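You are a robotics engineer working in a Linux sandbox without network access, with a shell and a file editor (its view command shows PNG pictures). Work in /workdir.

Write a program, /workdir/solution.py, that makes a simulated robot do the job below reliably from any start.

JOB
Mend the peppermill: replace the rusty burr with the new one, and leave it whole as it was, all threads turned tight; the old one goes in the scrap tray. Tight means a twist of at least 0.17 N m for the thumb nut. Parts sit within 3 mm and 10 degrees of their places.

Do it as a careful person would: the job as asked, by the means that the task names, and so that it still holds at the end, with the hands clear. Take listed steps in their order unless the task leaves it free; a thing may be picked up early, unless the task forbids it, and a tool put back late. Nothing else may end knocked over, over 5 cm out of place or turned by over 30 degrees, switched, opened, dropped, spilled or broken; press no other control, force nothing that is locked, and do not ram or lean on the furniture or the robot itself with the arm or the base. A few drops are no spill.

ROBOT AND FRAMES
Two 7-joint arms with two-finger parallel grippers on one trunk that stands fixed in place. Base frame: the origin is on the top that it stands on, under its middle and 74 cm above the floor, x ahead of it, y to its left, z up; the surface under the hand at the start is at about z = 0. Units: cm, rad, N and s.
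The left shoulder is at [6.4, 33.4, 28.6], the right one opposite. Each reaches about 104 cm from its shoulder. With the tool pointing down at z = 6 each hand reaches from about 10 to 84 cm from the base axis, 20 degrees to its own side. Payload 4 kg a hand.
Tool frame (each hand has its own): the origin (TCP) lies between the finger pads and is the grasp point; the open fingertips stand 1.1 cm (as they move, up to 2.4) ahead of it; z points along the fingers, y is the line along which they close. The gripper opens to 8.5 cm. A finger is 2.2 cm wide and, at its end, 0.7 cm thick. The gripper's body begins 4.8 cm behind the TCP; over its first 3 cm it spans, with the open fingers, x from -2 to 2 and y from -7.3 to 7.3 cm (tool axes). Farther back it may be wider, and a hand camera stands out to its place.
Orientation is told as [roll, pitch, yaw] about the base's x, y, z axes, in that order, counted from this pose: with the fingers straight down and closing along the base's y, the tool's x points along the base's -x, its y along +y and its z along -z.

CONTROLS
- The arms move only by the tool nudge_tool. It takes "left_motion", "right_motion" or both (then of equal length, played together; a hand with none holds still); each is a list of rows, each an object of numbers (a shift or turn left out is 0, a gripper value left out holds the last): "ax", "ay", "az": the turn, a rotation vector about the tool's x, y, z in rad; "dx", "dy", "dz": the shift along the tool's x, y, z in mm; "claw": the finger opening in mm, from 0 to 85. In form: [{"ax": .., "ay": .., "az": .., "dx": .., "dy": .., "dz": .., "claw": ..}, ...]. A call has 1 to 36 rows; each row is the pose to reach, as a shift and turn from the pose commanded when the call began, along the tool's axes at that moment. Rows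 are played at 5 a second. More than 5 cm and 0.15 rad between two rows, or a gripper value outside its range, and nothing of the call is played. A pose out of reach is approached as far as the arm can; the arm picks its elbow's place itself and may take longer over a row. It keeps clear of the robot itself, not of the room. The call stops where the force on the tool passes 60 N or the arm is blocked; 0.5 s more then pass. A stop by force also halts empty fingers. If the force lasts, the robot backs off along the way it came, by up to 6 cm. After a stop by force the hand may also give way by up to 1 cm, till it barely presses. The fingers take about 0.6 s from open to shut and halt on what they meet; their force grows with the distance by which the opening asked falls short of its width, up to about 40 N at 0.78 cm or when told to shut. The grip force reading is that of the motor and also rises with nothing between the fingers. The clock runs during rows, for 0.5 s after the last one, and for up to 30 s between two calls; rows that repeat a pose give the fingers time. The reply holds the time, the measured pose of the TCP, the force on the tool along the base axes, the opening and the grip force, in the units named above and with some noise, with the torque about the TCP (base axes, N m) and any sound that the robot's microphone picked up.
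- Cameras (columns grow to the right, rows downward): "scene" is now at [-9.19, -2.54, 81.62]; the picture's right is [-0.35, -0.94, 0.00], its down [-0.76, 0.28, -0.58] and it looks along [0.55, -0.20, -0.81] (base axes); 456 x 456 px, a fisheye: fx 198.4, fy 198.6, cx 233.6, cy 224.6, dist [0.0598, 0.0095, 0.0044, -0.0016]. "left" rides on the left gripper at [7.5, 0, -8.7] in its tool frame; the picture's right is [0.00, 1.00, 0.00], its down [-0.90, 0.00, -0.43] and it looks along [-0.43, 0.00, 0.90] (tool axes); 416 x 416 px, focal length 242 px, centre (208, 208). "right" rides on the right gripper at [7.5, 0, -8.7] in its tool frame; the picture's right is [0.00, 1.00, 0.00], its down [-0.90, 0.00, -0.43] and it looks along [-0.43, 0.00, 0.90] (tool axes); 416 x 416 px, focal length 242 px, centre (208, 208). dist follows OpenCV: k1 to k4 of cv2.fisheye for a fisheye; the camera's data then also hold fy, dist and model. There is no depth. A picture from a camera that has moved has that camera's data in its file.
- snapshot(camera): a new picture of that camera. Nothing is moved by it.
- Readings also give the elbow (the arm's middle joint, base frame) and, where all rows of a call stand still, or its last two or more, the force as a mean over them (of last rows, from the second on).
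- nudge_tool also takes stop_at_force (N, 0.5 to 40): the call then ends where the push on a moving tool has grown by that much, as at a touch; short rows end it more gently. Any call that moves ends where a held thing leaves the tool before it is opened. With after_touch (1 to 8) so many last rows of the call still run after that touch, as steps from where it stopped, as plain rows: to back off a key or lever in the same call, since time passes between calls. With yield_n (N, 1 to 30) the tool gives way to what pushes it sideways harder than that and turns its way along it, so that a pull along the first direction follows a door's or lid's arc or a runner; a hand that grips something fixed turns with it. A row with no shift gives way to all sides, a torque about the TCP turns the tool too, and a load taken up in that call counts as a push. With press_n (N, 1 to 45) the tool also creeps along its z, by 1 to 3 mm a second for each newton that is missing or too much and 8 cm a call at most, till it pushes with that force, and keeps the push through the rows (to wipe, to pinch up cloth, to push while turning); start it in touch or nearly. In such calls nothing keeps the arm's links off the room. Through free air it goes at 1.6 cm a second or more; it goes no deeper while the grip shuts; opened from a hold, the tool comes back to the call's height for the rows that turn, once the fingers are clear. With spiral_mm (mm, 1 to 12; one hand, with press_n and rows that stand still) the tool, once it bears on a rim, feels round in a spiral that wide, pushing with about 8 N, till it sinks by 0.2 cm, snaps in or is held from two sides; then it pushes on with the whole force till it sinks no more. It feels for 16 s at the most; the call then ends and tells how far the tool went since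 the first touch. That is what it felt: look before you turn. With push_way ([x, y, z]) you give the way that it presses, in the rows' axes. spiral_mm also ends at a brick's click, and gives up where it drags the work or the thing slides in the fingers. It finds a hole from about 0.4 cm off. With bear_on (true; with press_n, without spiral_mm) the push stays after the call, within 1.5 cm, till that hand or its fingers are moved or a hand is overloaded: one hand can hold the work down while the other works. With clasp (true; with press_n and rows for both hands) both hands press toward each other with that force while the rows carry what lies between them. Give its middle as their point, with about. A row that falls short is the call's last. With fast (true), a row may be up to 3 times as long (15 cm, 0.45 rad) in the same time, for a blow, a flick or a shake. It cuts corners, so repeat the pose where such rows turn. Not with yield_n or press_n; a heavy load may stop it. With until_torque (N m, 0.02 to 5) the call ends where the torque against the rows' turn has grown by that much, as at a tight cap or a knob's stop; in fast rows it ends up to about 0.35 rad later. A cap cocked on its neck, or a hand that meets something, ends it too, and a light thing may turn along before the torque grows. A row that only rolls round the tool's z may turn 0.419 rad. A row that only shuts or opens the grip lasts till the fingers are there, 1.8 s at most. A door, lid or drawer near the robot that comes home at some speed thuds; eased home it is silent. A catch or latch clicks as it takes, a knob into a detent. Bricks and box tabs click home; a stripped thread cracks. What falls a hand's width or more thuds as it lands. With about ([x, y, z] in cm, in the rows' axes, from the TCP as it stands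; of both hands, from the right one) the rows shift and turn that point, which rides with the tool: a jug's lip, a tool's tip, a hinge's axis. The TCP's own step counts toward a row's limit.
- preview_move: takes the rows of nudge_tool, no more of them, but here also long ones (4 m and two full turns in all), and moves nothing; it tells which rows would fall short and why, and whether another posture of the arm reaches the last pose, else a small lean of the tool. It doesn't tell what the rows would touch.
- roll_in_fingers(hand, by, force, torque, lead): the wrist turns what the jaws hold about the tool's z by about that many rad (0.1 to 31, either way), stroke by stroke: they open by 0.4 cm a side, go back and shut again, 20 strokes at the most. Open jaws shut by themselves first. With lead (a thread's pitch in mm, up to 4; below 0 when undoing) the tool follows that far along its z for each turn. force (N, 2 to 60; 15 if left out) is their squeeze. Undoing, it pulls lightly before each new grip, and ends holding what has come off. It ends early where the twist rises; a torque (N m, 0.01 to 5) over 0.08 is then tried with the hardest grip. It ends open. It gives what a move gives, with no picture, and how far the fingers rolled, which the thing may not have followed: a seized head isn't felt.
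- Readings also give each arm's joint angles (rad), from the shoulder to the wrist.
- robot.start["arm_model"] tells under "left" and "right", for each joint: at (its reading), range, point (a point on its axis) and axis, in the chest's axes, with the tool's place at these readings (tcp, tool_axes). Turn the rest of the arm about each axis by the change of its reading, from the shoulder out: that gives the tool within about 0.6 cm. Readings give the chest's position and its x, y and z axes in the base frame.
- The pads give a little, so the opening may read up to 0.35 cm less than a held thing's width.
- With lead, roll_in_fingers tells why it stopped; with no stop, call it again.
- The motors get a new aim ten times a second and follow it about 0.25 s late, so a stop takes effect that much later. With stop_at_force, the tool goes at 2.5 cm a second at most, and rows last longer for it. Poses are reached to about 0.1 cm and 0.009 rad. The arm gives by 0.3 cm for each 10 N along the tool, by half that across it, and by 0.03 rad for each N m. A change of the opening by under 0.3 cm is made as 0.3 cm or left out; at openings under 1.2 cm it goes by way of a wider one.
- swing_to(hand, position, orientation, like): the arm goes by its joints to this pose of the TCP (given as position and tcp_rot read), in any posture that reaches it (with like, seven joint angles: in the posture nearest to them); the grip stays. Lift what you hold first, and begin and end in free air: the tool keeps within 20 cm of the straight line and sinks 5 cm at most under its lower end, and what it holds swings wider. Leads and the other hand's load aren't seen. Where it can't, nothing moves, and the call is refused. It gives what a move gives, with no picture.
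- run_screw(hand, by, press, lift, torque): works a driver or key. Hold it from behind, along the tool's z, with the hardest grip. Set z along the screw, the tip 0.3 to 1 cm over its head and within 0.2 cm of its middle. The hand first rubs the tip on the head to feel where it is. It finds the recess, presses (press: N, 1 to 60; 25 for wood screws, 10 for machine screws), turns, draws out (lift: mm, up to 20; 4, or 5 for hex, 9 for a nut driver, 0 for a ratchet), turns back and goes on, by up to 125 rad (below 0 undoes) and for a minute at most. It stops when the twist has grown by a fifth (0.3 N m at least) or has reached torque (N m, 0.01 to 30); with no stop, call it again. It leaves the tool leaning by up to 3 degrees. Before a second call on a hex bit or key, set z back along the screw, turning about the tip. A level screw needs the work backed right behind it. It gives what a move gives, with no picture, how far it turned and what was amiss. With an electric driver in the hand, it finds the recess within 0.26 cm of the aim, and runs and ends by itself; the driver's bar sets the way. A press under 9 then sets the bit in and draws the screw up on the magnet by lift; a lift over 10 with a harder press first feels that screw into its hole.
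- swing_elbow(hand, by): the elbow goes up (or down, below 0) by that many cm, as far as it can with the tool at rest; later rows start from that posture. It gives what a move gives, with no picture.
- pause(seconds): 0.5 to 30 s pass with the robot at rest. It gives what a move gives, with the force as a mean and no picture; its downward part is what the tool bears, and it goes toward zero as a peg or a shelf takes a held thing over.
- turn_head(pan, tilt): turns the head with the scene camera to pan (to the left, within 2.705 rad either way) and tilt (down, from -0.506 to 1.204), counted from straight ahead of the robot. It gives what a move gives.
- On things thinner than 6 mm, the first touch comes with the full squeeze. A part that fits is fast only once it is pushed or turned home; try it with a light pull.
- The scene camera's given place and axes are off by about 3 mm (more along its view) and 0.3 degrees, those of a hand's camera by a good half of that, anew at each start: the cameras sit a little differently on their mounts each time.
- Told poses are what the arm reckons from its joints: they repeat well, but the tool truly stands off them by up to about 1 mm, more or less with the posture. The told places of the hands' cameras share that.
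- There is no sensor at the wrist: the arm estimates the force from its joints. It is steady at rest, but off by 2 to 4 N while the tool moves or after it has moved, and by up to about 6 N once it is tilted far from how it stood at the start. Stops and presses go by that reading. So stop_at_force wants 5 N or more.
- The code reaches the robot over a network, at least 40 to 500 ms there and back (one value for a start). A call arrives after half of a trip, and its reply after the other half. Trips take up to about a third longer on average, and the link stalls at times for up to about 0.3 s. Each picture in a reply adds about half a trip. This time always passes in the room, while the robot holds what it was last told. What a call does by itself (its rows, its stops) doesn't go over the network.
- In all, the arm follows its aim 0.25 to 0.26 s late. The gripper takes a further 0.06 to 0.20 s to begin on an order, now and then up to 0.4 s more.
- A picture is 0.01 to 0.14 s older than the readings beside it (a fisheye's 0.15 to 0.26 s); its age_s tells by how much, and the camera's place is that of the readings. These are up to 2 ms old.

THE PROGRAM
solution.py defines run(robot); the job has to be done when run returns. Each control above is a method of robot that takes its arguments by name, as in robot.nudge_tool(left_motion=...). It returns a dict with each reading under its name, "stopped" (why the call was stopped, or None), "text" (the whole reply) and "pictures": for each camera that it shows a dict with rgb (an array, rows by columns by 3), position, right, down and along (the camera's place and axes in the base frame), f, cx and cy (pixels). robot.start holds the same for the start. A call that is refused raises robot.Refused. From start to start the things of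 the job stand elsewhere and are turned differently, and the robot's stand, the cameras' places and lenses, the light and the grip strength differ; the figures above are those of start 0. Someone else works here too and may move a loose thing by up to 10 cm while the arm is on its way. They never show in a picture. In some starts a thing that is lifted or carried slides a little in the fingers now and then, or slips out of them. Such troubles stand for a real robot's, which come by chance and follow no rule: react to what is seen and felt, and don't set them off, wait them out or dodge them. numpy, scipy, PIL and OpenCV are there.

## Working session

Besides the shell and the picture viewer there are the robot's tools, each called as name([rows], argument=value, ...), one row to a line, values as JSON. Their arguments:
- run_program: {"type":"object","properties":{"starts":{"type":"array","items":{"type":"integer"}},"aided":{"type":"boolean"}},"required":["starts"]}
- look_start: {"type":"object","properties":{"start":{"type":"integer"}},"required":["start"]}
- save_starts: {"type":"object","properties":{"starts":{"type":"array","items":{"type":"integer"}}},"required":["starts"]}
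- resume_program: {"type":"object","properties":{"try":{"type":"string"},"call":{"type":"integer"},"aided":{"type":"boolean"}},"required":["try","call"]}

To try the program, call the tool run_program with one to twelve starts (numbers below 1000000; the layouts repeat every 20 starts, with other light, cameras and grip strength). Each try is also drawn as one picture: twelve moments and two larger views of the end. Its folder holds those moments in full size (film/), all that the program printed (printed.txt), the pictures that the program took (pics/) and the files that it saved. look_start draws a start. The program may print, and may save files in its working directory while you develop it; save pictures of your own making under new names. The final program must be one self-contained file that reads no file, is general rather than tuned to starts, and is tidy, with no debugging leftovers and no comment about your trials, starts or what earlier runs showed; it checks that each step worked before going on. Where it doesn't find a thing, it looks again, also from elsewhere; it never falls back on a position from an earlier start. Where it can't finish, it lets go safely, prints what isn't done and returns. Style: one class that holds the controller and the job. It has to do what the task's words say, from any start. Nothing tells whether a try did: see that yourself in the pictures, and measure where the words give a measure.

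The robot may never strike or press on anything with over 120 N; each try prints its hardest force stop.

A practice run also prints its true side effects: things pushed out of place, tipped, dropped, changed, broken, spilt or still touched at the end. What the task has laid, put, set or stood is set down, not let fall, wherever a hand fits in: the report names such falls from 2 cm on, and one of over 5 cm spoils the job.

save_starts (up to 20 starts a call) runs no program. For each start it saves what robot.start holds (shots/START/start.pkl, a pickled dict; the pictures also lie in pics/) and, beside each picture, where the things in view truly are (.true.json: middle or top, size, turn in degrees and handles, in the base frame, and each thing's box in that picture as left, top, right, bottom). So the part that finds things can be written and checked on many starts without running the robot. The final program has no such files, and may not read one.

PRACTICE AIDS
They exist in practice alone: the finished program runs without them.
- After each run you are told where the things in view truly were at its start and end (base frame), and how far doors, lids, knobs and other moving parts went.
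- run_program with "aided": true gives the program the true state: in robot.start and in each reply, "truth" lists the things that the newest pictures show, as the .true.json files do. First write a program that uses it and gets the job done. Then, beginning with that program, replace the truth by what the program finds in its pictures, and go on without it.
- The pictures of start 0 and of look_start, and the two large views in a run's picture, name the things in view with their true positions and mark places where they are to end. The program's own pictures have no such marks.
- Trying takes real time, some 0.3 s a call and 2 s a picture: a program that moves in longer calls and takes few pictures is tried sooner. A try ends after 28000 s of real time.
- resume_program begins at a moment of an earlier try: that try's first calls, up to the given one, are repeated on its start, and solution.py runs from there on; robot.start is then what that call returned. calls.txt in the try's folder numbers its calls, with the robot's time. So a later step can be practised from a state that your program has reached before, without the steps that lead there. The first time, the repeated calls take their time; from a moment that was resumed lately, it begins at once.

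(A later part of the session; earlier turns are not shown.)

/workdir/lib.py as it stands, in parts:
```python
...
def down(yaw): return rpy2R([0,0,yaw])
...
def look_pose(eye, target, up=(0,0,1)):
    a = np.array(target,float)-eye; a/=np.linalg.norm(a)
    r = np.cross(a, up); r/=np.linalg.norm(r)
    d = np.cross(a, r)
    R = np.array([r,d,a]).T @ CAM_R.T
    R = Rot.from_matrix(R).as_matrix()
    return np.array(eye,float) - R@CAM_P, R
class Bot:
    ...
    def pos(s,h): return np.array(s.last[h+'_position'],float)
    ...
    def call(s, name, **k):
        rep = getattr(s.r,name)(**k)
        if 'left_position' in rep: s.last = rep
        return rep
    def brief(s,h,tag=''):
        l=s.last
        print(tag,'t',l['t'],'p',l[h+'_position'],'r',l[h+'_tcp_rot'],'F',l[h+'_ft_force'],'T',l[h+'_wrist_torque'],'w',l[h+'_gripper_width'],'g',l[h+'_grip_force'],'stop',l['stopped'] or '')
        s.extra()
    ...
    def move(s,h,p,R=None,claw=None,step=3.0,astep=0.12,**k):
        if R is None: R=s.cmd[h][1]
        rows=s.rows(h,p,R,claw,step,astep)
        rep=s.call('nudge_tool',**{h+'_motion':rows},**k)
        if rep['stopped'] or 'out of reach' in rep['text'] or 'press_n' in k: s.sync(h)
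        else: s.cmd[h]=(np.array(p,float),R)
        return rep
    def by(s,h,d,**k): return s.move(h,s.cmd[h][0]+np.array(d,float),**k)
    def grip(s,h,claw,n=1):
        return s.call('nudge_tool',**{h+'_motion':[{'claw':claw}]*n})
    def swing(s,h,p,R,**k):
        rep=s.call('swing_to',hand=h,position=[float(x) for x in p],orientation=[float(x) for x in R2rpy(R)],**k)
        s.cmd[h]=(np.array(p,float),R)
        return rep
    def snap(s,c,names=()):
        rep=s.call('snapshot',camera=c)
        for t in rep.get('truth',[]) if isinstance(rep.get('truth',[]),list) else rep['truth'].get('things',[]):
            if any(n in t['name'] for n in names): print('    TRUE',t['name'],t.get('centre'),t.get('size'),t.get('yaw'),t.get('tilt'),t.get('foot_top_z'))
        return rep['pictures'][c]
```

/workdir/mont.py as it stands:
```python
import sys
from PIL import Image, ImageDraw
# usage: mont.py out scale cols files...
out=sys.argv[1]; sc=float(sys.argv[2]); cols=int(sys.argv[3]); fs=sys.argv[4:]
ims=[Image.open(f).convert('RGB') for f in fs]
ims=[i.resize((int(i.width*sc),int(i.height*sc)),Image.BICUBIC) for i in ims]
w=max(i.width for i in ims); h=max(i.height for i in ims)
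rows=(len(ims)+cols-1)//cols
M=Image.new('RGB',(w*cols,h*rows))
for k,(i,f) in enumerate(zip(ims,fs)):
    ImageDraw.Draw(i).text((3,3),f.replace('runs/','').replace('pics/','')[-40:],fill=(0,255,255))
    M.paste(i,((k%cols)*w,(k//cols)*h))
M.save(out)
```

```bash
cd /workdir; grep -v '   > stopped in row' runs/010_start0/printed.txt | grep -v 'mill base \[50.0, -20.9, 10.3\] \[12.0, 12.0, 20.6\] 1.0 0' | sed 's/stop stopped in row.*/STOP/' | cut -c1-150
```

```text
grip t 349.8 p [28.14, -27.07, 8.44] r [-0.002, -0.002, 0.007] F [0.5, 0.5, -0.8] T [0.0, 0.04, 0.13] w 5.27 g 39.9 stop 
    TRUE mill barrel [27.9, -27.1, 25.5] [5.4, 5.3, 8.0] 1.0 0 [21.5, 29.5]
above (0, 0) t 358.1 p [49.97, -20.9, 19.48] r [-0.004, -0.002, 0.017] F [-0.9, -0.5, -2.2] T [0.3, -0.05, 0.15] w 5.27 g 39.7 stop 
down t 361.9 p [50.05, -20.95, 16.41] r [-0.004, -0.004, 0.017] F [0.3, -1.2, -1.8] T [0.2, -0.06, 0.26] w 5.27 g 39.7 STOP
    TRUE mill barrel [50.0, -20.9, 12.0] [5.4, 5.3, 8.0] 1.0 0 [8.0, 16.0]
above (0.2, 0) t 364.9 p [50.11, -20.88, 19.44] r [-0.004, -0.002, 0.017] F [-0.7, -1.7, -0.2] T [0.4, -0.16, 0.26] w 5.27 g 39.9 stop 
down t 368.4 p [50.15, -20.9, 16.4] r [-0.002, -0.002, 0.017] F [-0.5, 0.0, 3.0] T [-0.14, 0.19, 0.22] w 5.27 g 40.3 stop 
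    TRUE mill barrel [50.1, -20.9, 12.0] [5.4, 5.3, 8.0] 1.0 0 [8.0, 16.0]
above (0, 0.35) t 371.3 p [49.88, -20.58, 19.49] r [0.003, 0.0, 0.019] F [-1.5, -2.7, -1.4] T [0.51, -0.29, 0.18] w 5.27 g 39.7 stop 
down t 374.5 p [50.01, -20.7, 17.08] r [-0.002, 0.0, 0.018] F [1.8, -2.8, -0.7] T [0.04, 0.1, 0.17] w 5.27 g 39.6 STOP
    TRUE mill barrel [49.9, -20.7, 12.7] [5.4, 5.3, 8.0] 1.0 0 [8.7, 16.7]
spiral t 378.2 p [50.12, -20.94, 16.42] r [0.002, 0.002, 0.019] F [1.0, -1.9, -1.3] T [0.23, 0.14, 0.19] w 5.27 g 40.3 STOP
   > the right tool went since the first touch: [0.11, -0.26, -0.64]
    TRUE mill barrel [50.0, -20.9, 12.0] [5.4, 5.3, 8.0] 2.0 0 [8.0, 16.1]
    TRUE mill barrel [50.0, -20.9, 12.0] [5.4, 5.3, 8.0] 1.0 0 [8.0, 16.0]
grip t 388.2 p [37.96, -21.87, 2.22] r [-0.001, -0.002, -0.003] F [0.2, 0.3, 0.0] T [0.14, 0.05, 0.12] w 5.6 g 39.7 stop 
    TRUE domed cover [37.9, -21.9, 29.2] [5.6, 5.6, 3.0] 0.0 0 [27.7, 30.7]
above (0, 0) t 394.4 p [50.0, -20.94, 23.52] r [-0.003, -0.002, 0.014] F [1.0, -1.9, -0.4] T [0.31, 0.15, 0.06] w 5.6 g 39.0 stop 
down t 400.4 p [49.99, -20.96, 17.59] r [-0.003, 0.0, 0.014] F [-1.1, -1.8, 0.3] T [0.3, 0.05, 0.22] w 5.6 g 39.5 STOP
    TRUE domed cover [50.0, -20.9, 16.9] [5.6, 5.6, 3.0] 1.0 0 [15.4, 18.4]
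above (0.2, 0) t 403.9 p [50.14, -20.9, 23.49] r [0.003, -0.004, 0.023] F [-0.4, -1.1, -0.8] T [0.27, -0.06, 0.15] w 5.6 g 39.8 stop 
down t 406.5 p [50.16, -20.96, 21.56] r [0.002, 0.001, 0.021] F [1.2, 0.6, -0.9] T [-0.01, 0.35, 0.26] w 5.6 g 39.8 STOP
    TRUE domed cover [50.2, -20.9, 20.9] [5.6, 5.6, 3.0] 2.0 0 [19.4, 22.4]
spiral t 412.8 p [50.08, -21.01, 17.58] r [-0.004, -0.002, 0.021] F [-0.6, 0.1, 1.2] T [0.02, -0.1, 0.17] w 5.6 g 39.1 STOP
   > the right tool went since the first touch: [-0.09, -0.06, -3.04]
    TRUE domed cover [50.1, -21.0, 16.9] [5.6, 5.6, 3.0] 2.0 0 [15.4, 18.4]
above (0, 0.35) t 416.3 p [49.92, -20.59, 23.48] r [-0.004, -0.002, 0.021] F [-0.6, -0.7, 0.3] T [0.28, -0.18, 0.18] w 5.6 g 39.6 stop 
down t 418.8 p [50.04, -20.71, 21.73] r [-0.005, -0.002, 0.019] F [-1.6, -3.3, 2.0] T [0.23, -0.03, 0.07] w 5.6 g 39.6 STOP
    TRUE domed cover [50.0, -20.7, 21.0] [5.6, 5.6, 3.0] 2.0 0 [19.6, 22.5]
spiral t 426.5 p [50.06, -20.91, 17.59] r [0.007, -0.007, 0.021] F [0.5, -1.1, 1.6] T [0.2, -0.04, 0.22] w 5.6 g 40.1 STOP
   > the right tool went since the first touch: [0.0, -0.2, -4.13]
    TRUE domed cover [50.1, -20.9, 16.9] [5.6, 5.6, 3.0] 2.0 1 [15.4, 18.4]
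    TRUE domed cover [50.1, -20.9, 16.9] [5.6, 5.6, 3.0] 2.0 0 [15.4, 18.4]
grip t 435.8 p [50.24, -34.85, 2.49] r [0.003, 0.002, 0.003] F [0.9, -1.0, 0.0] T [0.31, 0.1, 0.16] w 1.93 g 39.8 stop 
    TRUE mill crank [51.2, -35.3, 1.9] [9.3, 1.9, 3.7] 4.0 0 [0.0, 3.7]
above (0, 0) t 441.2 p [50.03, -20.91, 23.56] r [0.002, 0.003, 0.012] F [-0.1, -0.2, 0.9] T [0.08, -0.1, 0.02] w 0.0 g 32.6 stop 
down t 443.1 p [50.01, -20.89, 22.89] r [0.002, 0.002, 0.012] F [-0.5, 0.9, 1.3] T [0.13, -0.09, 0.22] w 0.0 g 32.3 STOP
    TRUE mill crank [51.2, -35.3, 1.9] [9.3, 1.9, 3.7] 4.0 0 [0.0, 3.7]
spiral t 460.8 p [50.15, -20.61, 22.86] r [-0.003, 0.0, 0.014] F [-2.1, -0.8, 4.5] T [0.03, -0.1, 0.13] w 0.0 g 32.2 stop 
   > the right tool went since the first touch: [0.16, 0.29, 0.0]
    TRUE mill crank [51.2, -35.3, 1.9] [9.3, 1.9, 3.7] 4.0 0 [0.0, 3.7]
    TRUE pepper mill base [50.1, -20.9, 10.3] [12.0, 12.0, 20.6] 1.0 0 [0.0, 20.6]
above (0.15, 0) t 463.3 p [50.19, -21.0, 23.26] r [0.005, -0.002, 0.021] F [-0.6, 0.8, -1.9] T [0.05, -0.03, 0.14] w 0.0 g 31.8 stop 
down t 464.8 p [50.16, -20.97, 22.87] r [0.003, 0.0, 0.019] F [-1.7, -1.0, 0.3] T [0.32, -0.2, 0.17] w 0.0 g 32.5 STOP
    TRUE mill crank [51.2, -35.3, 1.9] [9.3, 1.9, 3.7] 4.0 0 [0.0, 3.7]
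    TRUE pepper mill base [50.1, -20.9, 10.3] [12.0, 12.0, 20.6] 1.0 0 [0.0, 20.6]
spiral t 482.6 p [50.23, -21.33, 22.89] r [0.007, -0.007, 0.019] F [1.0, 1.6, 5.9] T [0.3, -0.03, 0.13] w 0.0 g 32.2 stop 
   > the right tool went since the first touch: [0.06, -0.37, 0.0]
    TRUE mill crank [51.2, -35.3, 1.9] [9.3, 1.9, 3.7] 4.0 0 [0.0, 3.7]
    TRUE pepper mill base [50.1, -20.9, 10.3] [12.0, 12.0, 20.6] 1.0 0 [0.0, 20.6]
above (0, 0.3) t 485.1 p [49.82, -20.74, 23.22] r [-0.005, 0.004, 0.019] F [0.0, -0.1, -0.2] T [0.23, -0.05, 0.14] w 0.0 g 32.0 stop 
down t 486.6 p [49.8, -20.75, 22.86] r [-0.005, 0.002, 0.019] F [0.7, 0.6, 1.6] T [0.06, 0.05, 0.23] w 0.0 g 32.2 STOP
    TRUE mill crank [51.2, -35.3, 1.9] [9.3, 1.9, 3.7] 4.0 0 [0.0, 3.7]
    TRUE pepper mill base [50.1, -20.9, 10.3] [12.0, 12.0, 20.6] 1.0 0 [0.0, 20.6]
spiral t 494.9 p [49.91, -20.05, 22.29] r [-0.003, 0.009, 0.018] F [0.5, 0.4, 0.9] T [0.19, 0.08, 0.23] w 0.0 g 32.3 STOP
   > the right tool went since the first touch: [0.06, 0.7, -0.58]
    TRUE mill crank [51.2, -35.3, 1.9] [9.3, 1.9, 3.7] 4.0 0 [0.0, 3.7]
    TRUE pepper mill base [50.1, -20.9, 10.3] [12.0, 12.0, 20.6] 1.0 0 [0.0, 20.6]
    TRUE mill crank [51.2, -35.3, 1.9] [9.3, 1.9, 3.7] 4.0 0 [0.0, 3.7]
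grip t 504.0 p [40.07, -34.02, 2.54] r [0.002, -0.002, 0.002] F [-0.9, 0.2, -0.5] T [0.04, -0.21, 0.15] w 2.45 g 40.0 stop 
    TRUE thumb nut [40.0, -34.0, 28.5] [2.5, 2.5, 2.2] -21.0 0 [27.4, 29.6]
nut down t 512.9 p [50.07, -20.98, 22.39] r [-0.003, -0.004, 0.0] F [1.6, 2.1, 0.4] T [-0.32, 0.22, 0.1] w 2.45 g 39.9 STOP
    TRUE thumb nut [50.0, -20.9, 21.4] [2.5, 2.5, 2.2] -21.0 0 [20.3, 22.5]
roll t 576.3 p [50.02, -21.06, 22.28] r [0.006, -0.005, 0.871] F [0.4, 0.2, -0.1] T [0.17, 0.02, 0.08] w 3.56 g 0.1 stop 
   > fingers rolled: 17.977
   > strokes: 6
    TRUE mill crank [51.2, -35.3, 1.9] [9.3, 1.9, 3.7] 4.0 0 [0.0, 3.7]
    TRUE thumb nut [50.0, -20.9, 21.1] [2.5, 2.5, 2.2] 30.0 0 [20.0, 22.2]
roll t 648.3 p [50.07, -21.0, 22.11] r [-0.011, -0.005, -0.01] F [0.0, 0.2, 0.5] T [0.16, -0.09, 0.13] w 3.56 g 0.1 stop 
   > fingers rolled: 16.581
   > strokes: 6
    TRUE mill crank [51.2, -35.3, 1.9] [9.3, 1.9, 3.7] 4.0 0 [0.0, 3.7]
    TRUE thumb nut [50.0, -20.9, 20.8] [2.5, 2.5, 2.2] 159.0 0 [19.7, 21.9]
roll t 675.2 p [50.07, -20.97, 22.07] r [-0.007, 0.007, 0.813] F [0.2, -0.9, -0.2] T [0.3, 0.08, 0.07] w 3.56 g 0.3 stop the twist at the wrist rose t
   > fingers rolled: 2.618
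   > strokes: 3
   > stopped: the twist at the wrist rose to the torque asked for
    TRUE mill crank [51.2, -35.3, 1.9] [9.3, 1.9, 3.7] 4.0 0 [0.0, 3.7]
    TRUE thumb nut [50.0, -20.9, 20.8] [2.5, 2.5, 2.2] -21.0 0 [19.7, 21.9]
```

```bash
cd /workdir; awk '$2>428 && $2<444' runs/010_start0/calls.txt; for f in $(ls runs/010_start0/pics/*.json); do python3 -c "
import json,sys
d=json.load(open('$f'));print('$f'[-14:],d['position'])"; done | sed -n 12,20p; python3 mont.py v/a.png 1.1 4 $(ls runs/010_start0/pics/*.png | sed -n '1,2p;7,8p;14,15p;22,26p')
```

```text
117 429.6 s nudge_tool
118 429.9 s snapshot
119 431.8 s nudge_tool
120 434.4 s nudge_tool
121 435.8 s nudge_tool
122 437.5 s nudge_tool
123 437.8 s snapshot
124 440.1 s nudge_tool
125 441.2 s nudge_tool
126 443.1 s nudge_tool
127 443.3 s snapshot
134_right.json [42.36, -21.06, 26.31]
137_right.json [42.31, -21.04, 36.3]
142_right.json [42.58, -34.86, 24.48]
146_right.json [42.36, -20.94, 31.65]
149_right.json [42.51, -20.62, 31.63]
153_right.json [42.51, -21.08, 31.63]
155_right.json [42.53, -21.47, 31.59]
160_right.json [42.18, -20.77, 31.65]
162_right.json [42.34, -20.07, 31.13]
```

View /workdir/v/a.png

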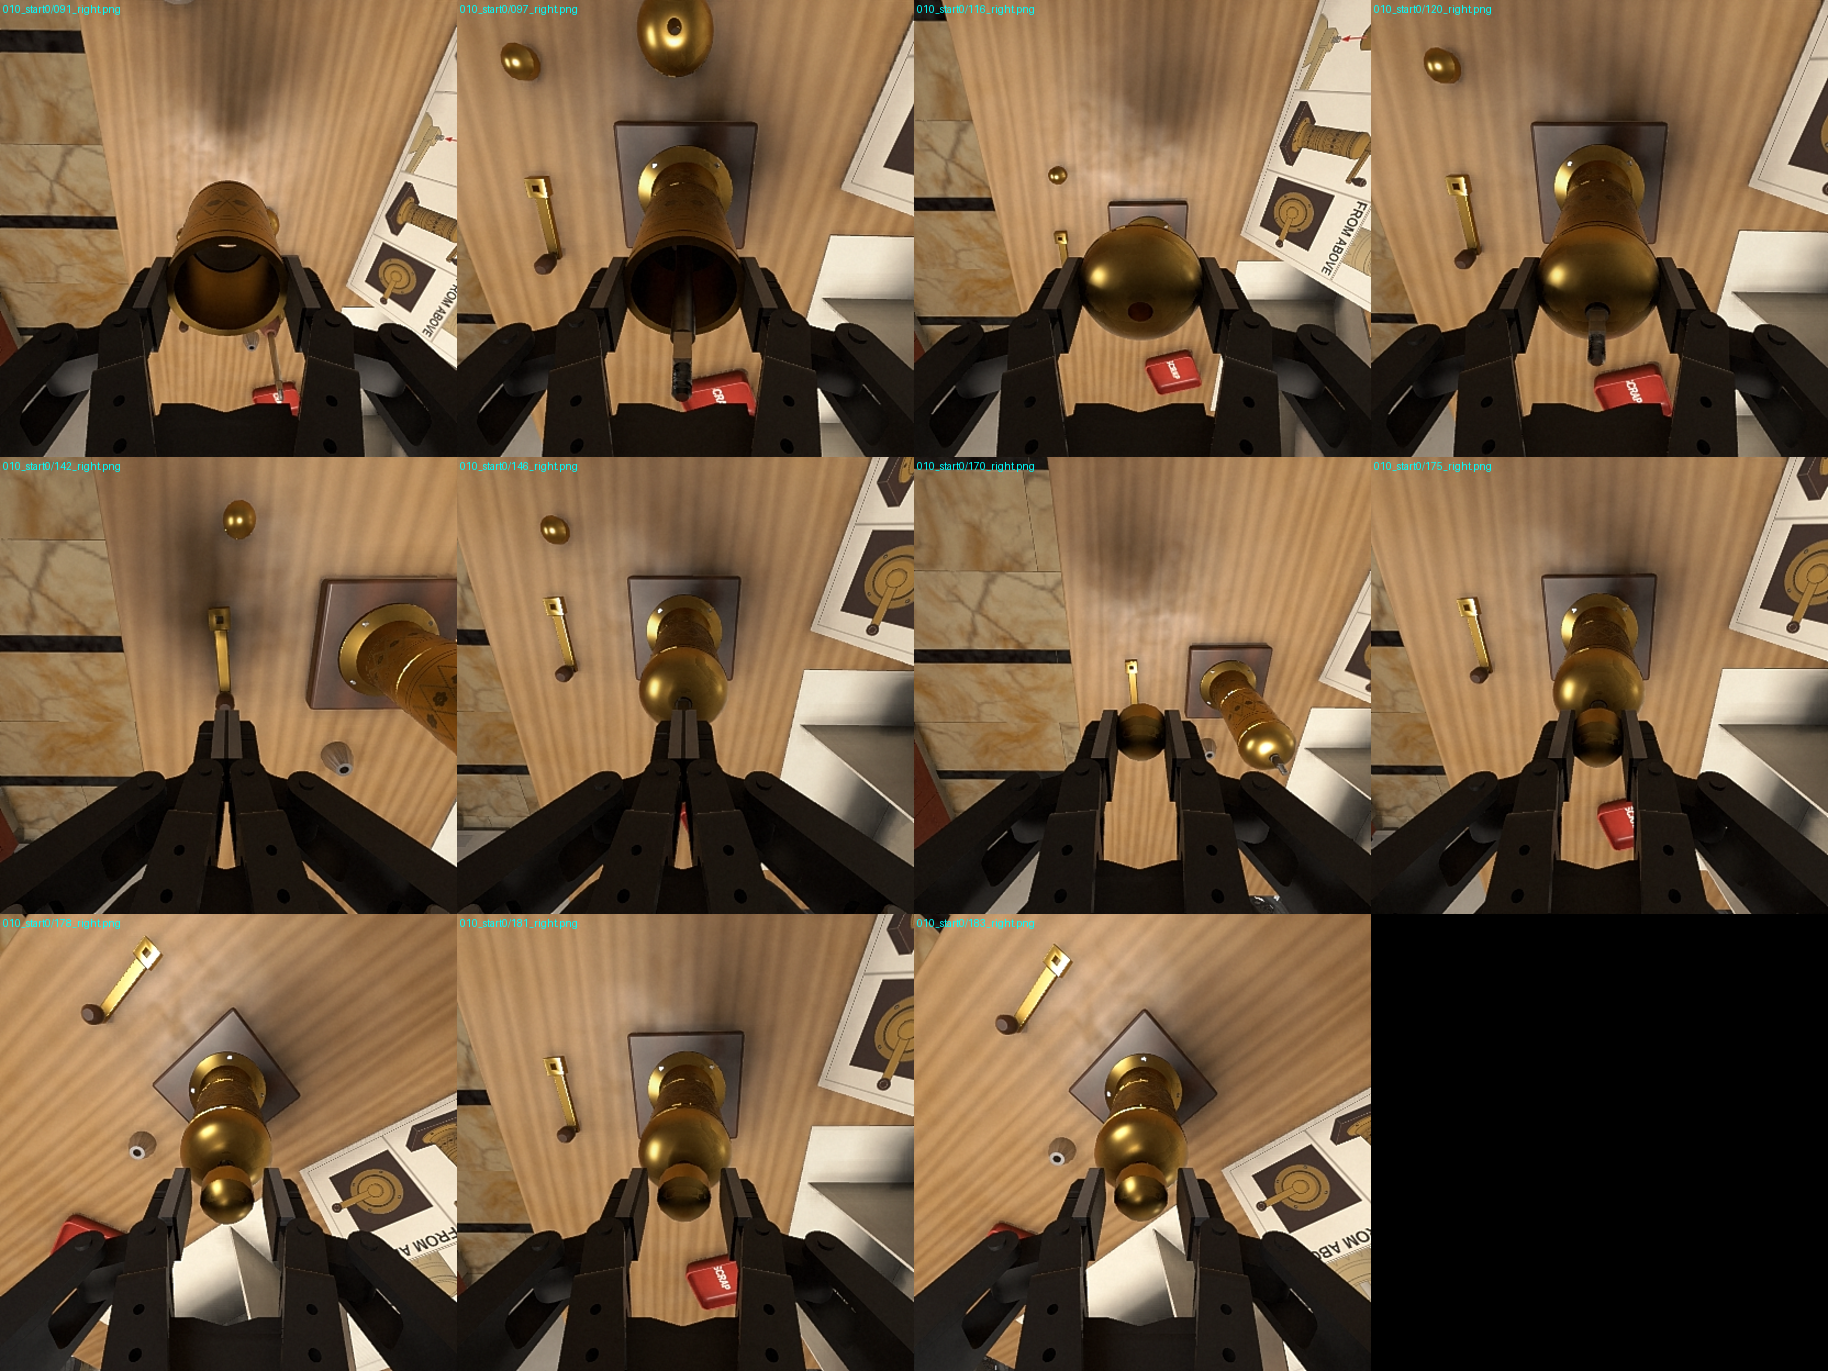

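```bash
cd /workdir; cat > ex1.py <<'EOF'
def truth(b,h,name):
    rep=b.call('snapshot',camera=h)
    T=rep['truth']; T=T if isinstance(T,list) else T['things']
    for t in T:
        if name in t['name']: print('   TRUE',t['name'],t['centre'],t['yaw'],t['tilt']); return t
def run(robot):
    b=Bot(robot); h='right'
    c=np.array([54,-34.9]); y=0
    for k,st in enumerate((3,3,3,1,3,3)):
        xy=c-3.72*np.array([math.cos(y),math.sin(y)])
        b.move(h,[xy[0],xy[1],15],down(y),claw=35)
        b.move(h,[xy[0],xy[1],2.5]); b.grip(h,0); b.brief(h,'grip')
        r=b.move(h,[xy[0],xy[1],24],step=st); b.brief(h,'lift')
        t=truth(b,h,'crank')
        if not r['stopped']:
            b.move(h,[xy[0],xy[1],2.7]); b.grip(h,35); b.by(h,[0,0,8]); t=truth(b,h,'crank')
        if t is None: break
        c=np.array(t['centre'][:2]); y=math.radians(t['yaw'])
    b.move(h,[40,-25,35],down(0),claw=40)
    def view(hh,eye,tg,up=(0,0,1)):
        p,R=look_pose(np.array(eye,float),tg,up)
        try:
            b.swing(hh,p,R); b.snap(hh)
        except robot.Refused as e: print('refused',e)
    view('left',(45,12,45),(40,-25,45))
    view('left',(45,12,50),(0,0,40))
    view('left',(35,40,50),(0,0,40))
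EOF
cat lib.py kin.py ex1.py > solution.py
```

```text
(no output)
```

resume_program(try="006_start0", call=71, aided=true)

```text
start 0: the program ran to its end; ended at 412 s after 50 calls; force stops 0; side effects: none; picture: runs/011_start0/film.png
truly, at the start (base frame, cm): new burr middle [63.1, -22.2, 1.4], turned 57.0 degrees; mill barrel middle [50.0, -21.0, 12.0], turned 0.0 degrees; domed cover middle [50.0, -21.0, 16.9], turned 0.0 degrees; mill crank middle [53.7, -21.0, 20.4], turned 0.0 degrees; thumb nut middle [50.0, -21.0, 20.8], turned 0.0 degrees; mill scrap top [82.2, -15.2, 0.4], turned 19.0 degrees; leaflet middle [30.4, 6.5, 13.3], turned -8.0 degrees
truly, at the end (base frame, cm): new burr middle [63.1, -22.2, 1.4], turned 57.0 degrees; mill barrel middle [28.1, -27.0, 4.0], turned 0.0 degrees; domed cover middle [38.0, -21.9, 1.5], turned 0.0 degrees; mill crank middle [51.5, -32.5, 1.9], turned 11.0 degrees; thumb nut middle [40.1, -34.0, 1.1], turned -21.0 degrees; rusty burr middle [50.0, -20.9, 10.1], turned 1.0 degrees; mill scrap top [82.2, -15.2, 0.4], turned 19.0 degrees; pepper mill base middle [50.0, -20.9, 10.3], turned 1.0 degrees; leaflet middle [30.4, 6.5, 13.3], turned -8.0 degrees
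grip t 348.7 p [50.36, -34.85, 2.51] r [0.0, 0.0, 0.0] F [0.3, -0.2, -0.3] T [0.18, -0.01, 0.31] w 1.93 g 40.2 stop 
lift t 350.3 p [50.34, -34.94, 14.7] r [-0.002, -0.005, 0.0] F [1.0, 0.0, 1.2] T [0.12, -0.01, 0.01] w 0.0 g 29.8 stop stopped in row 5 (right hand): the held thing left the tool; the commanded pose is now the measured one
   > stopped in row 5 (right hand): the held thing left the tool; the commanded pose is now the measured one
   TRUE mill crank [53.8, -34.7, 1.9] 1.0 0
grip t 355.4 p [50.05, -34.73, 2.51] r [-0.002, -0.002, 0.017] F [0.1, -0.2, -0.6] T [0.1, -0.12, 0.21] w 1.87 g 39.5 stop 
lift t 357.9 p [50.07, -34.72, 24.08] r [-0.002, -0.002, 0.017] F [-1.8, 0.4, -2.8] T [0.1, -0.33, 0.21] w 1.87 g 39.7 stop 
   TRUE mill crank [53.8, -34.6, 23.4] 1.0 0
   TRUE mill crank [53.8, -34.7, 1.9] 1.0 0
grip t 367.8 p [50.1, -34.77, 2.48] r [-0.002, 0.0, 0.017] F [-0.8, 0.1, 0.0] T [0.01, -0.18, 0.16] w 1.87 g 40.1 stop 
lift t 370.1 p [50.03, -34.79, 24.06] r [0.0, 0.002, 0.017] F [-0.1, -0.5, -0.9] T [0.23, -0.11, 0.13] w 1.87 g 39.8 stop 
   TRUE mill crank [53.7, -34.7, 23.4] 1.0 0
   TRUE mill crank [53.8, -34.7, 1.9] 1.0 0
grip t 380.2 p [50.07, -34.82, 2.46] r [-0.001, 0.0, 0.018] F [0.0, 1.6, -0.4] T [-0.07, -0.11, 0.27] w 1.87 g 40.4 stop 
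lift t 383.5 p [50.07, -34.72, 15.51] r [0.0, 0.0, 0.018] F [-0.3, -0.3, -3.0] T [0.15, 0.03, -0.02] w 0.0 g 32.4 stop stopped in row 14 (right hand): the held thing left the tool; the commanded pose is now the measured one
   > heard: thud
   > stopped in row 14 (right hand): the held thing left the tool; the commanded pose is now the measured one
   TRUE mill crank [51.6, -32.5, 1.9] 11.0 0
grip t 388.0 p [47.93, -33.19, 2.49] r [-0.002, 0.002, 0.19] F [0.5, -0.1, -0.1] T [0.11, -0.03, 0.23] w 1.93 g 39.8 stop 
lift t 390.5 p [47.93, -33.26, 24.0] r [0.0, 0.004, 0.19] F [0.3, -0.4, -1.6] T [0.22, 0.12, 0.16] w 1.93 g 39.8 stop 
   TRUE mill crank [51.6, -32.4, 23.4] 11.0 0
   TRUE mill crank [51.6, -32.5, 1.9] 11.0 0
grip t 400.4 p [47.97, -33.19, 2.46] r [-0.002, 0.004, 0.19] F [-0.1, -0.7, 0.1] T [0.15, -0.07, 0.21] w 1.87 g 39.7 stop 
lift t 402.8 p [47.91, -33.23, 24.03] r [0.0, 0.004, 0.19] F [-0.8, 1.1, -1.1] T [-0.01, -0.11, 0.21] w 1.87 g 39.7 stop 
   TRUE mill crank [51.5, -32.5, 23.4] 11.0 0
   TRUE mill crank [51.5, -32.5, 1.9] 11.0 0
refused it found no way there; nothing moved
refused it found no way there; nothing moved
refused it found no way there; nothing moved
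```

```bash
cd /workdir; head -8 runs/011_start0/printed.txt | cut -c1-200;  python3 mont.py v/a.png 1.5 3 $(ls runs/011_start0/pics/*left.png)
```

```text
grip t 348.7 p [50.36, -34.85, 2.51] r [0.0, 0.0, 0.0] F [0.3, -0.2, -0.3] T [0.18, -0.01, 0.31] w 1.93 g 40.2 stop 
lift t 350.3 p [50.34, -34.94, 14.7] r [-0.002, -0.005, 0.0] F [1.0, 0.0, 1.2] T [0.12, -0.01, 0.01] w 0.0 g 29.8 stop stopped in row 5 (right hand): the held thing left the tool; the commanded pose i
   > stopped in row 5 (right hand): the held thing left the tool; the commanded pose is now the measured one
   TRUE mill crank [53.8, -34.7, 1.9] 1.0 0
grip t 355.4 p [50.05, -34.73, 2.51] r [-0.002, -0.002, 0.017] F [0.1, -0.2, -0.6] T [0.1, -0.12, 0.21] w 1.87 g 39.5 stop 
lift t 357.9 p [50.07, -34.72, 24.08] r [-0.002, -0.002, 0.017] F [-1.8, 0.4, -2.8] T [0.1, -0.33, 0.21] w 1.87 g 39.7 stop 
   TRUE mill crank [53.8, -34.6, 23.4] 1.0 0
   TRUE mill crank [53.8, -34.7, 1.9] 1.0 0ls: cannot access 'runs/011_start0/pics/*left.png': No such file or directory
Traceback (most recent call last):
  File "/workdir/mont.py", line 7, in <module>
    w=max(i.width for i in ims); h=max(i.height for i in ims)
ValueError: max() iterable argument is empty
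```

View /workdir/v/a.png

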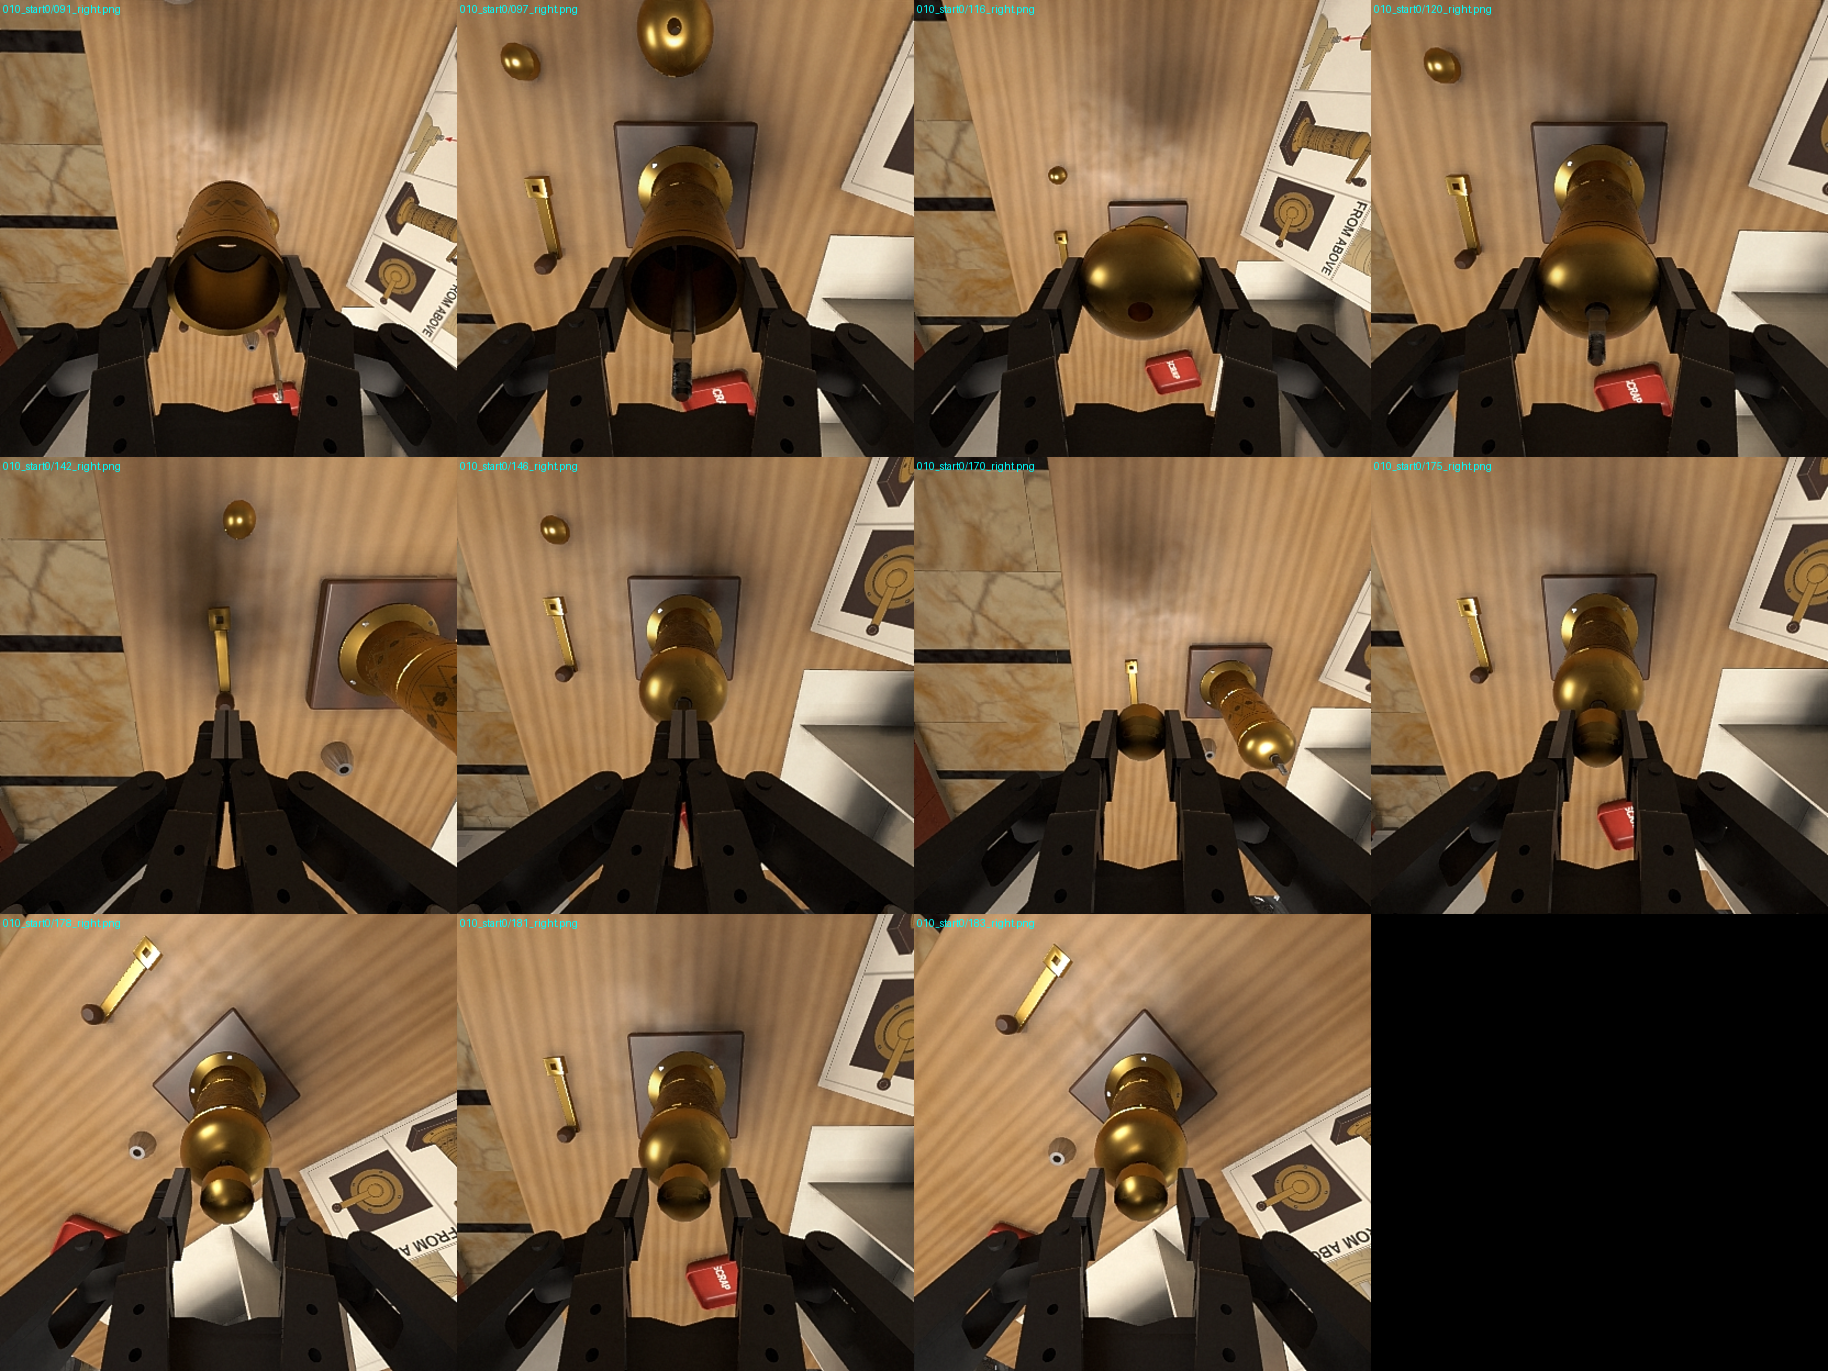

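```bash
cd /workdir; cat > ex1.py <<'EOF'
def truth(b,h,name):
    rep=b.call('snapshot',camera=h)
    T=rep['truth']; T=T if isinstance(T,list) else T['things']
    for t in T:
        if name in t['name']: return t
def run(robot):
    b=Bot(robot); h='right'
    P={'nut':[40.1,-34,2.5,40,1.1],'cover':[38,-21.9,2.25,75,1.5],'barrel':[28.1,-27,8.5,75,4.0],'new':[63.1,-22.2,2.4,45,1.35]}
    for rnd in range(4):
      for n in list(P):
        x,y,z,op,cz=P[n]
        b.move(h,[x,y,max(26,b.cmd[h][0][2])],down(-1.57 if n=='new' else 0),claw=op)
        b.move(h,[x,y,z]); b.grip(h,0); w=b.last[h+'_gripper_width']
        r=b.move(h,[x,y,26],step=2)
        if not r['stopped']: r=b.move(h,[x+5,y-5,26],step=1)
        t=truth(b,h,n)
        if r['stopped']:
            print(n,'LOST at',b.pos(h),'thud' in r['text'],t and (t['centre'],t['yaw'],t['tilt']))
            if t is None or t['tilt']>5: del P[n]
            else: P[n][:2]=t['centre'][:2]
            b.move(h,[x,y,26])
            continue
        print(n,'w',w,b.last[h+'_gripper_width'],'offset',np.round(np.array(t['centre'])-b.pos(h)-[0,0,cz-z],2),t['yaw'],t['tilt'])
        r=b.move(h,[x,y,26]); 
        if not r['stopped']: r=b.move(h,[x,y,z+1.5],step=2)
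        if r['stopped']: print('  LOST on the way down',b.pos(h)); del P[n]; b.move(h,[x,y,26]); continue
        b.move(h,[x,y,z-0.3],stop_at_force=5,step=0.3); b.grip(h,op); b.move(h,[x,y,26])
EOF
cat lib.py kin.py ex1.py > solution.py
```

```text
(no output)
```

resume_program(try="006_start0", call=71, aided=true)

```text
start 0: the program ran to its end; ended at 700 s after 176 calls; force stops 0; side effects: none; picture: runs/012_start0/film.png
truly, at the start (base frame, cm): new burr middle [63.1, -22.2, 1.4], turned 57.0 degrees; mill barrel middle [50.0, -21.0, 12.0], turned 0.0 degrees; domed cover middle [50.0, -21.0, 16.9], turned 0.0 degrees; mill crank middle [53.7, -21.0, 20.4], turned 0.0 degrees; thumb nut middle [50.0, -21.0, 20.8], turned 0.0 degrees; mill scrap top [82.2, -15.2, 0.4], turned 19.0 degrees; leaflet middle [30.4, 6.5, 13.3], turned -8.0 degrees
truly, at the end (base frame, cm): new burr middle [63.1, -22.2, 1.4], turned 68.0 degrees; mill barrel middle [28.1, -27.0, 4.0], turned 0.0 degrees; domed cover middle [38.2, -21.9, 1.5], turned 6.0 degrees; mill crank middle [54.0, -34.9, 1.9], turned 0.0 degrees; thumb nut middle [40.3, -34.0, 1.1], turned -19.0 degrees; rusty burr middle [50.0, -20.9, 10.1], turned 1.0 degrees; mill scrap top [82.2, -15.2, 0.4], turned 19.0 degrees; pepper mill base middle [50.0, -20.9, 10.3], turned 1.0 degrees; scrap tray middle [82.2, -15.2, 1.1], turned 19.0 degrees; leaflet middle [76.0, 4.1, 13.3], turned 180.0 degrees; leaflet middle [30.4, 6.5, 13.3], turned -8.0 degrees
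nut w 2.45 2.45 offset [-0.08 -0.03  0.05] -21.0 1
cover w 5.6 5.6 offset [-0.03 -0.01  0.03] 0.0 0
barrel w 5.24 5.24 offset [-0.19  0.    0.02] 0.0 0
new w 3.31 3.31 offset [ 0.   -0.27  0.02] 57.0 0
nut w 2.45 2.45 offset [0.12 0.02 0.09] -20.0 1
cover w 5.6 5.6 offset [-0.09  0.05  0.06] 0.0 0
barrel w 5.24 5.24 offset [-0.01  0.01  0.02] 0.0 0
new w 3.17 3.17 offset [ 0.04 -0.14  0.1 ] 69.0 0
nut w 2.45 2.45 offset [ 0.09 -0.02  0.07] -20.0 0
cover w 5.56 5.56 offset [0.07 0.08 0.02] 6.0 1
barrel w 5.27 5.24 offset [-0.09 -0.06 -0.59] 0.0 0
new w 3.11 3.11 offset [ 0.   -0.03  0.16] 67.0 0
nut w 2.39 2.39 offset [0.17 0.05 0.14] -19.0 0
cover w 5.56 5.56 offset [0.14 0.07 0.06] 6.0 0
barrel w 5.24 5.24 offset [0.01 0.   0.07] 0.0 0
new w 3.17 3.17 offset [ 0.   -0.08  0.04] 68.0 0
```

```bash
cd /workdir; python3 mont.py v/a.png 1.3 3 shots/{7,17,18}/pics/000_{scene,left,right}.png
```

```text
(no output)
```

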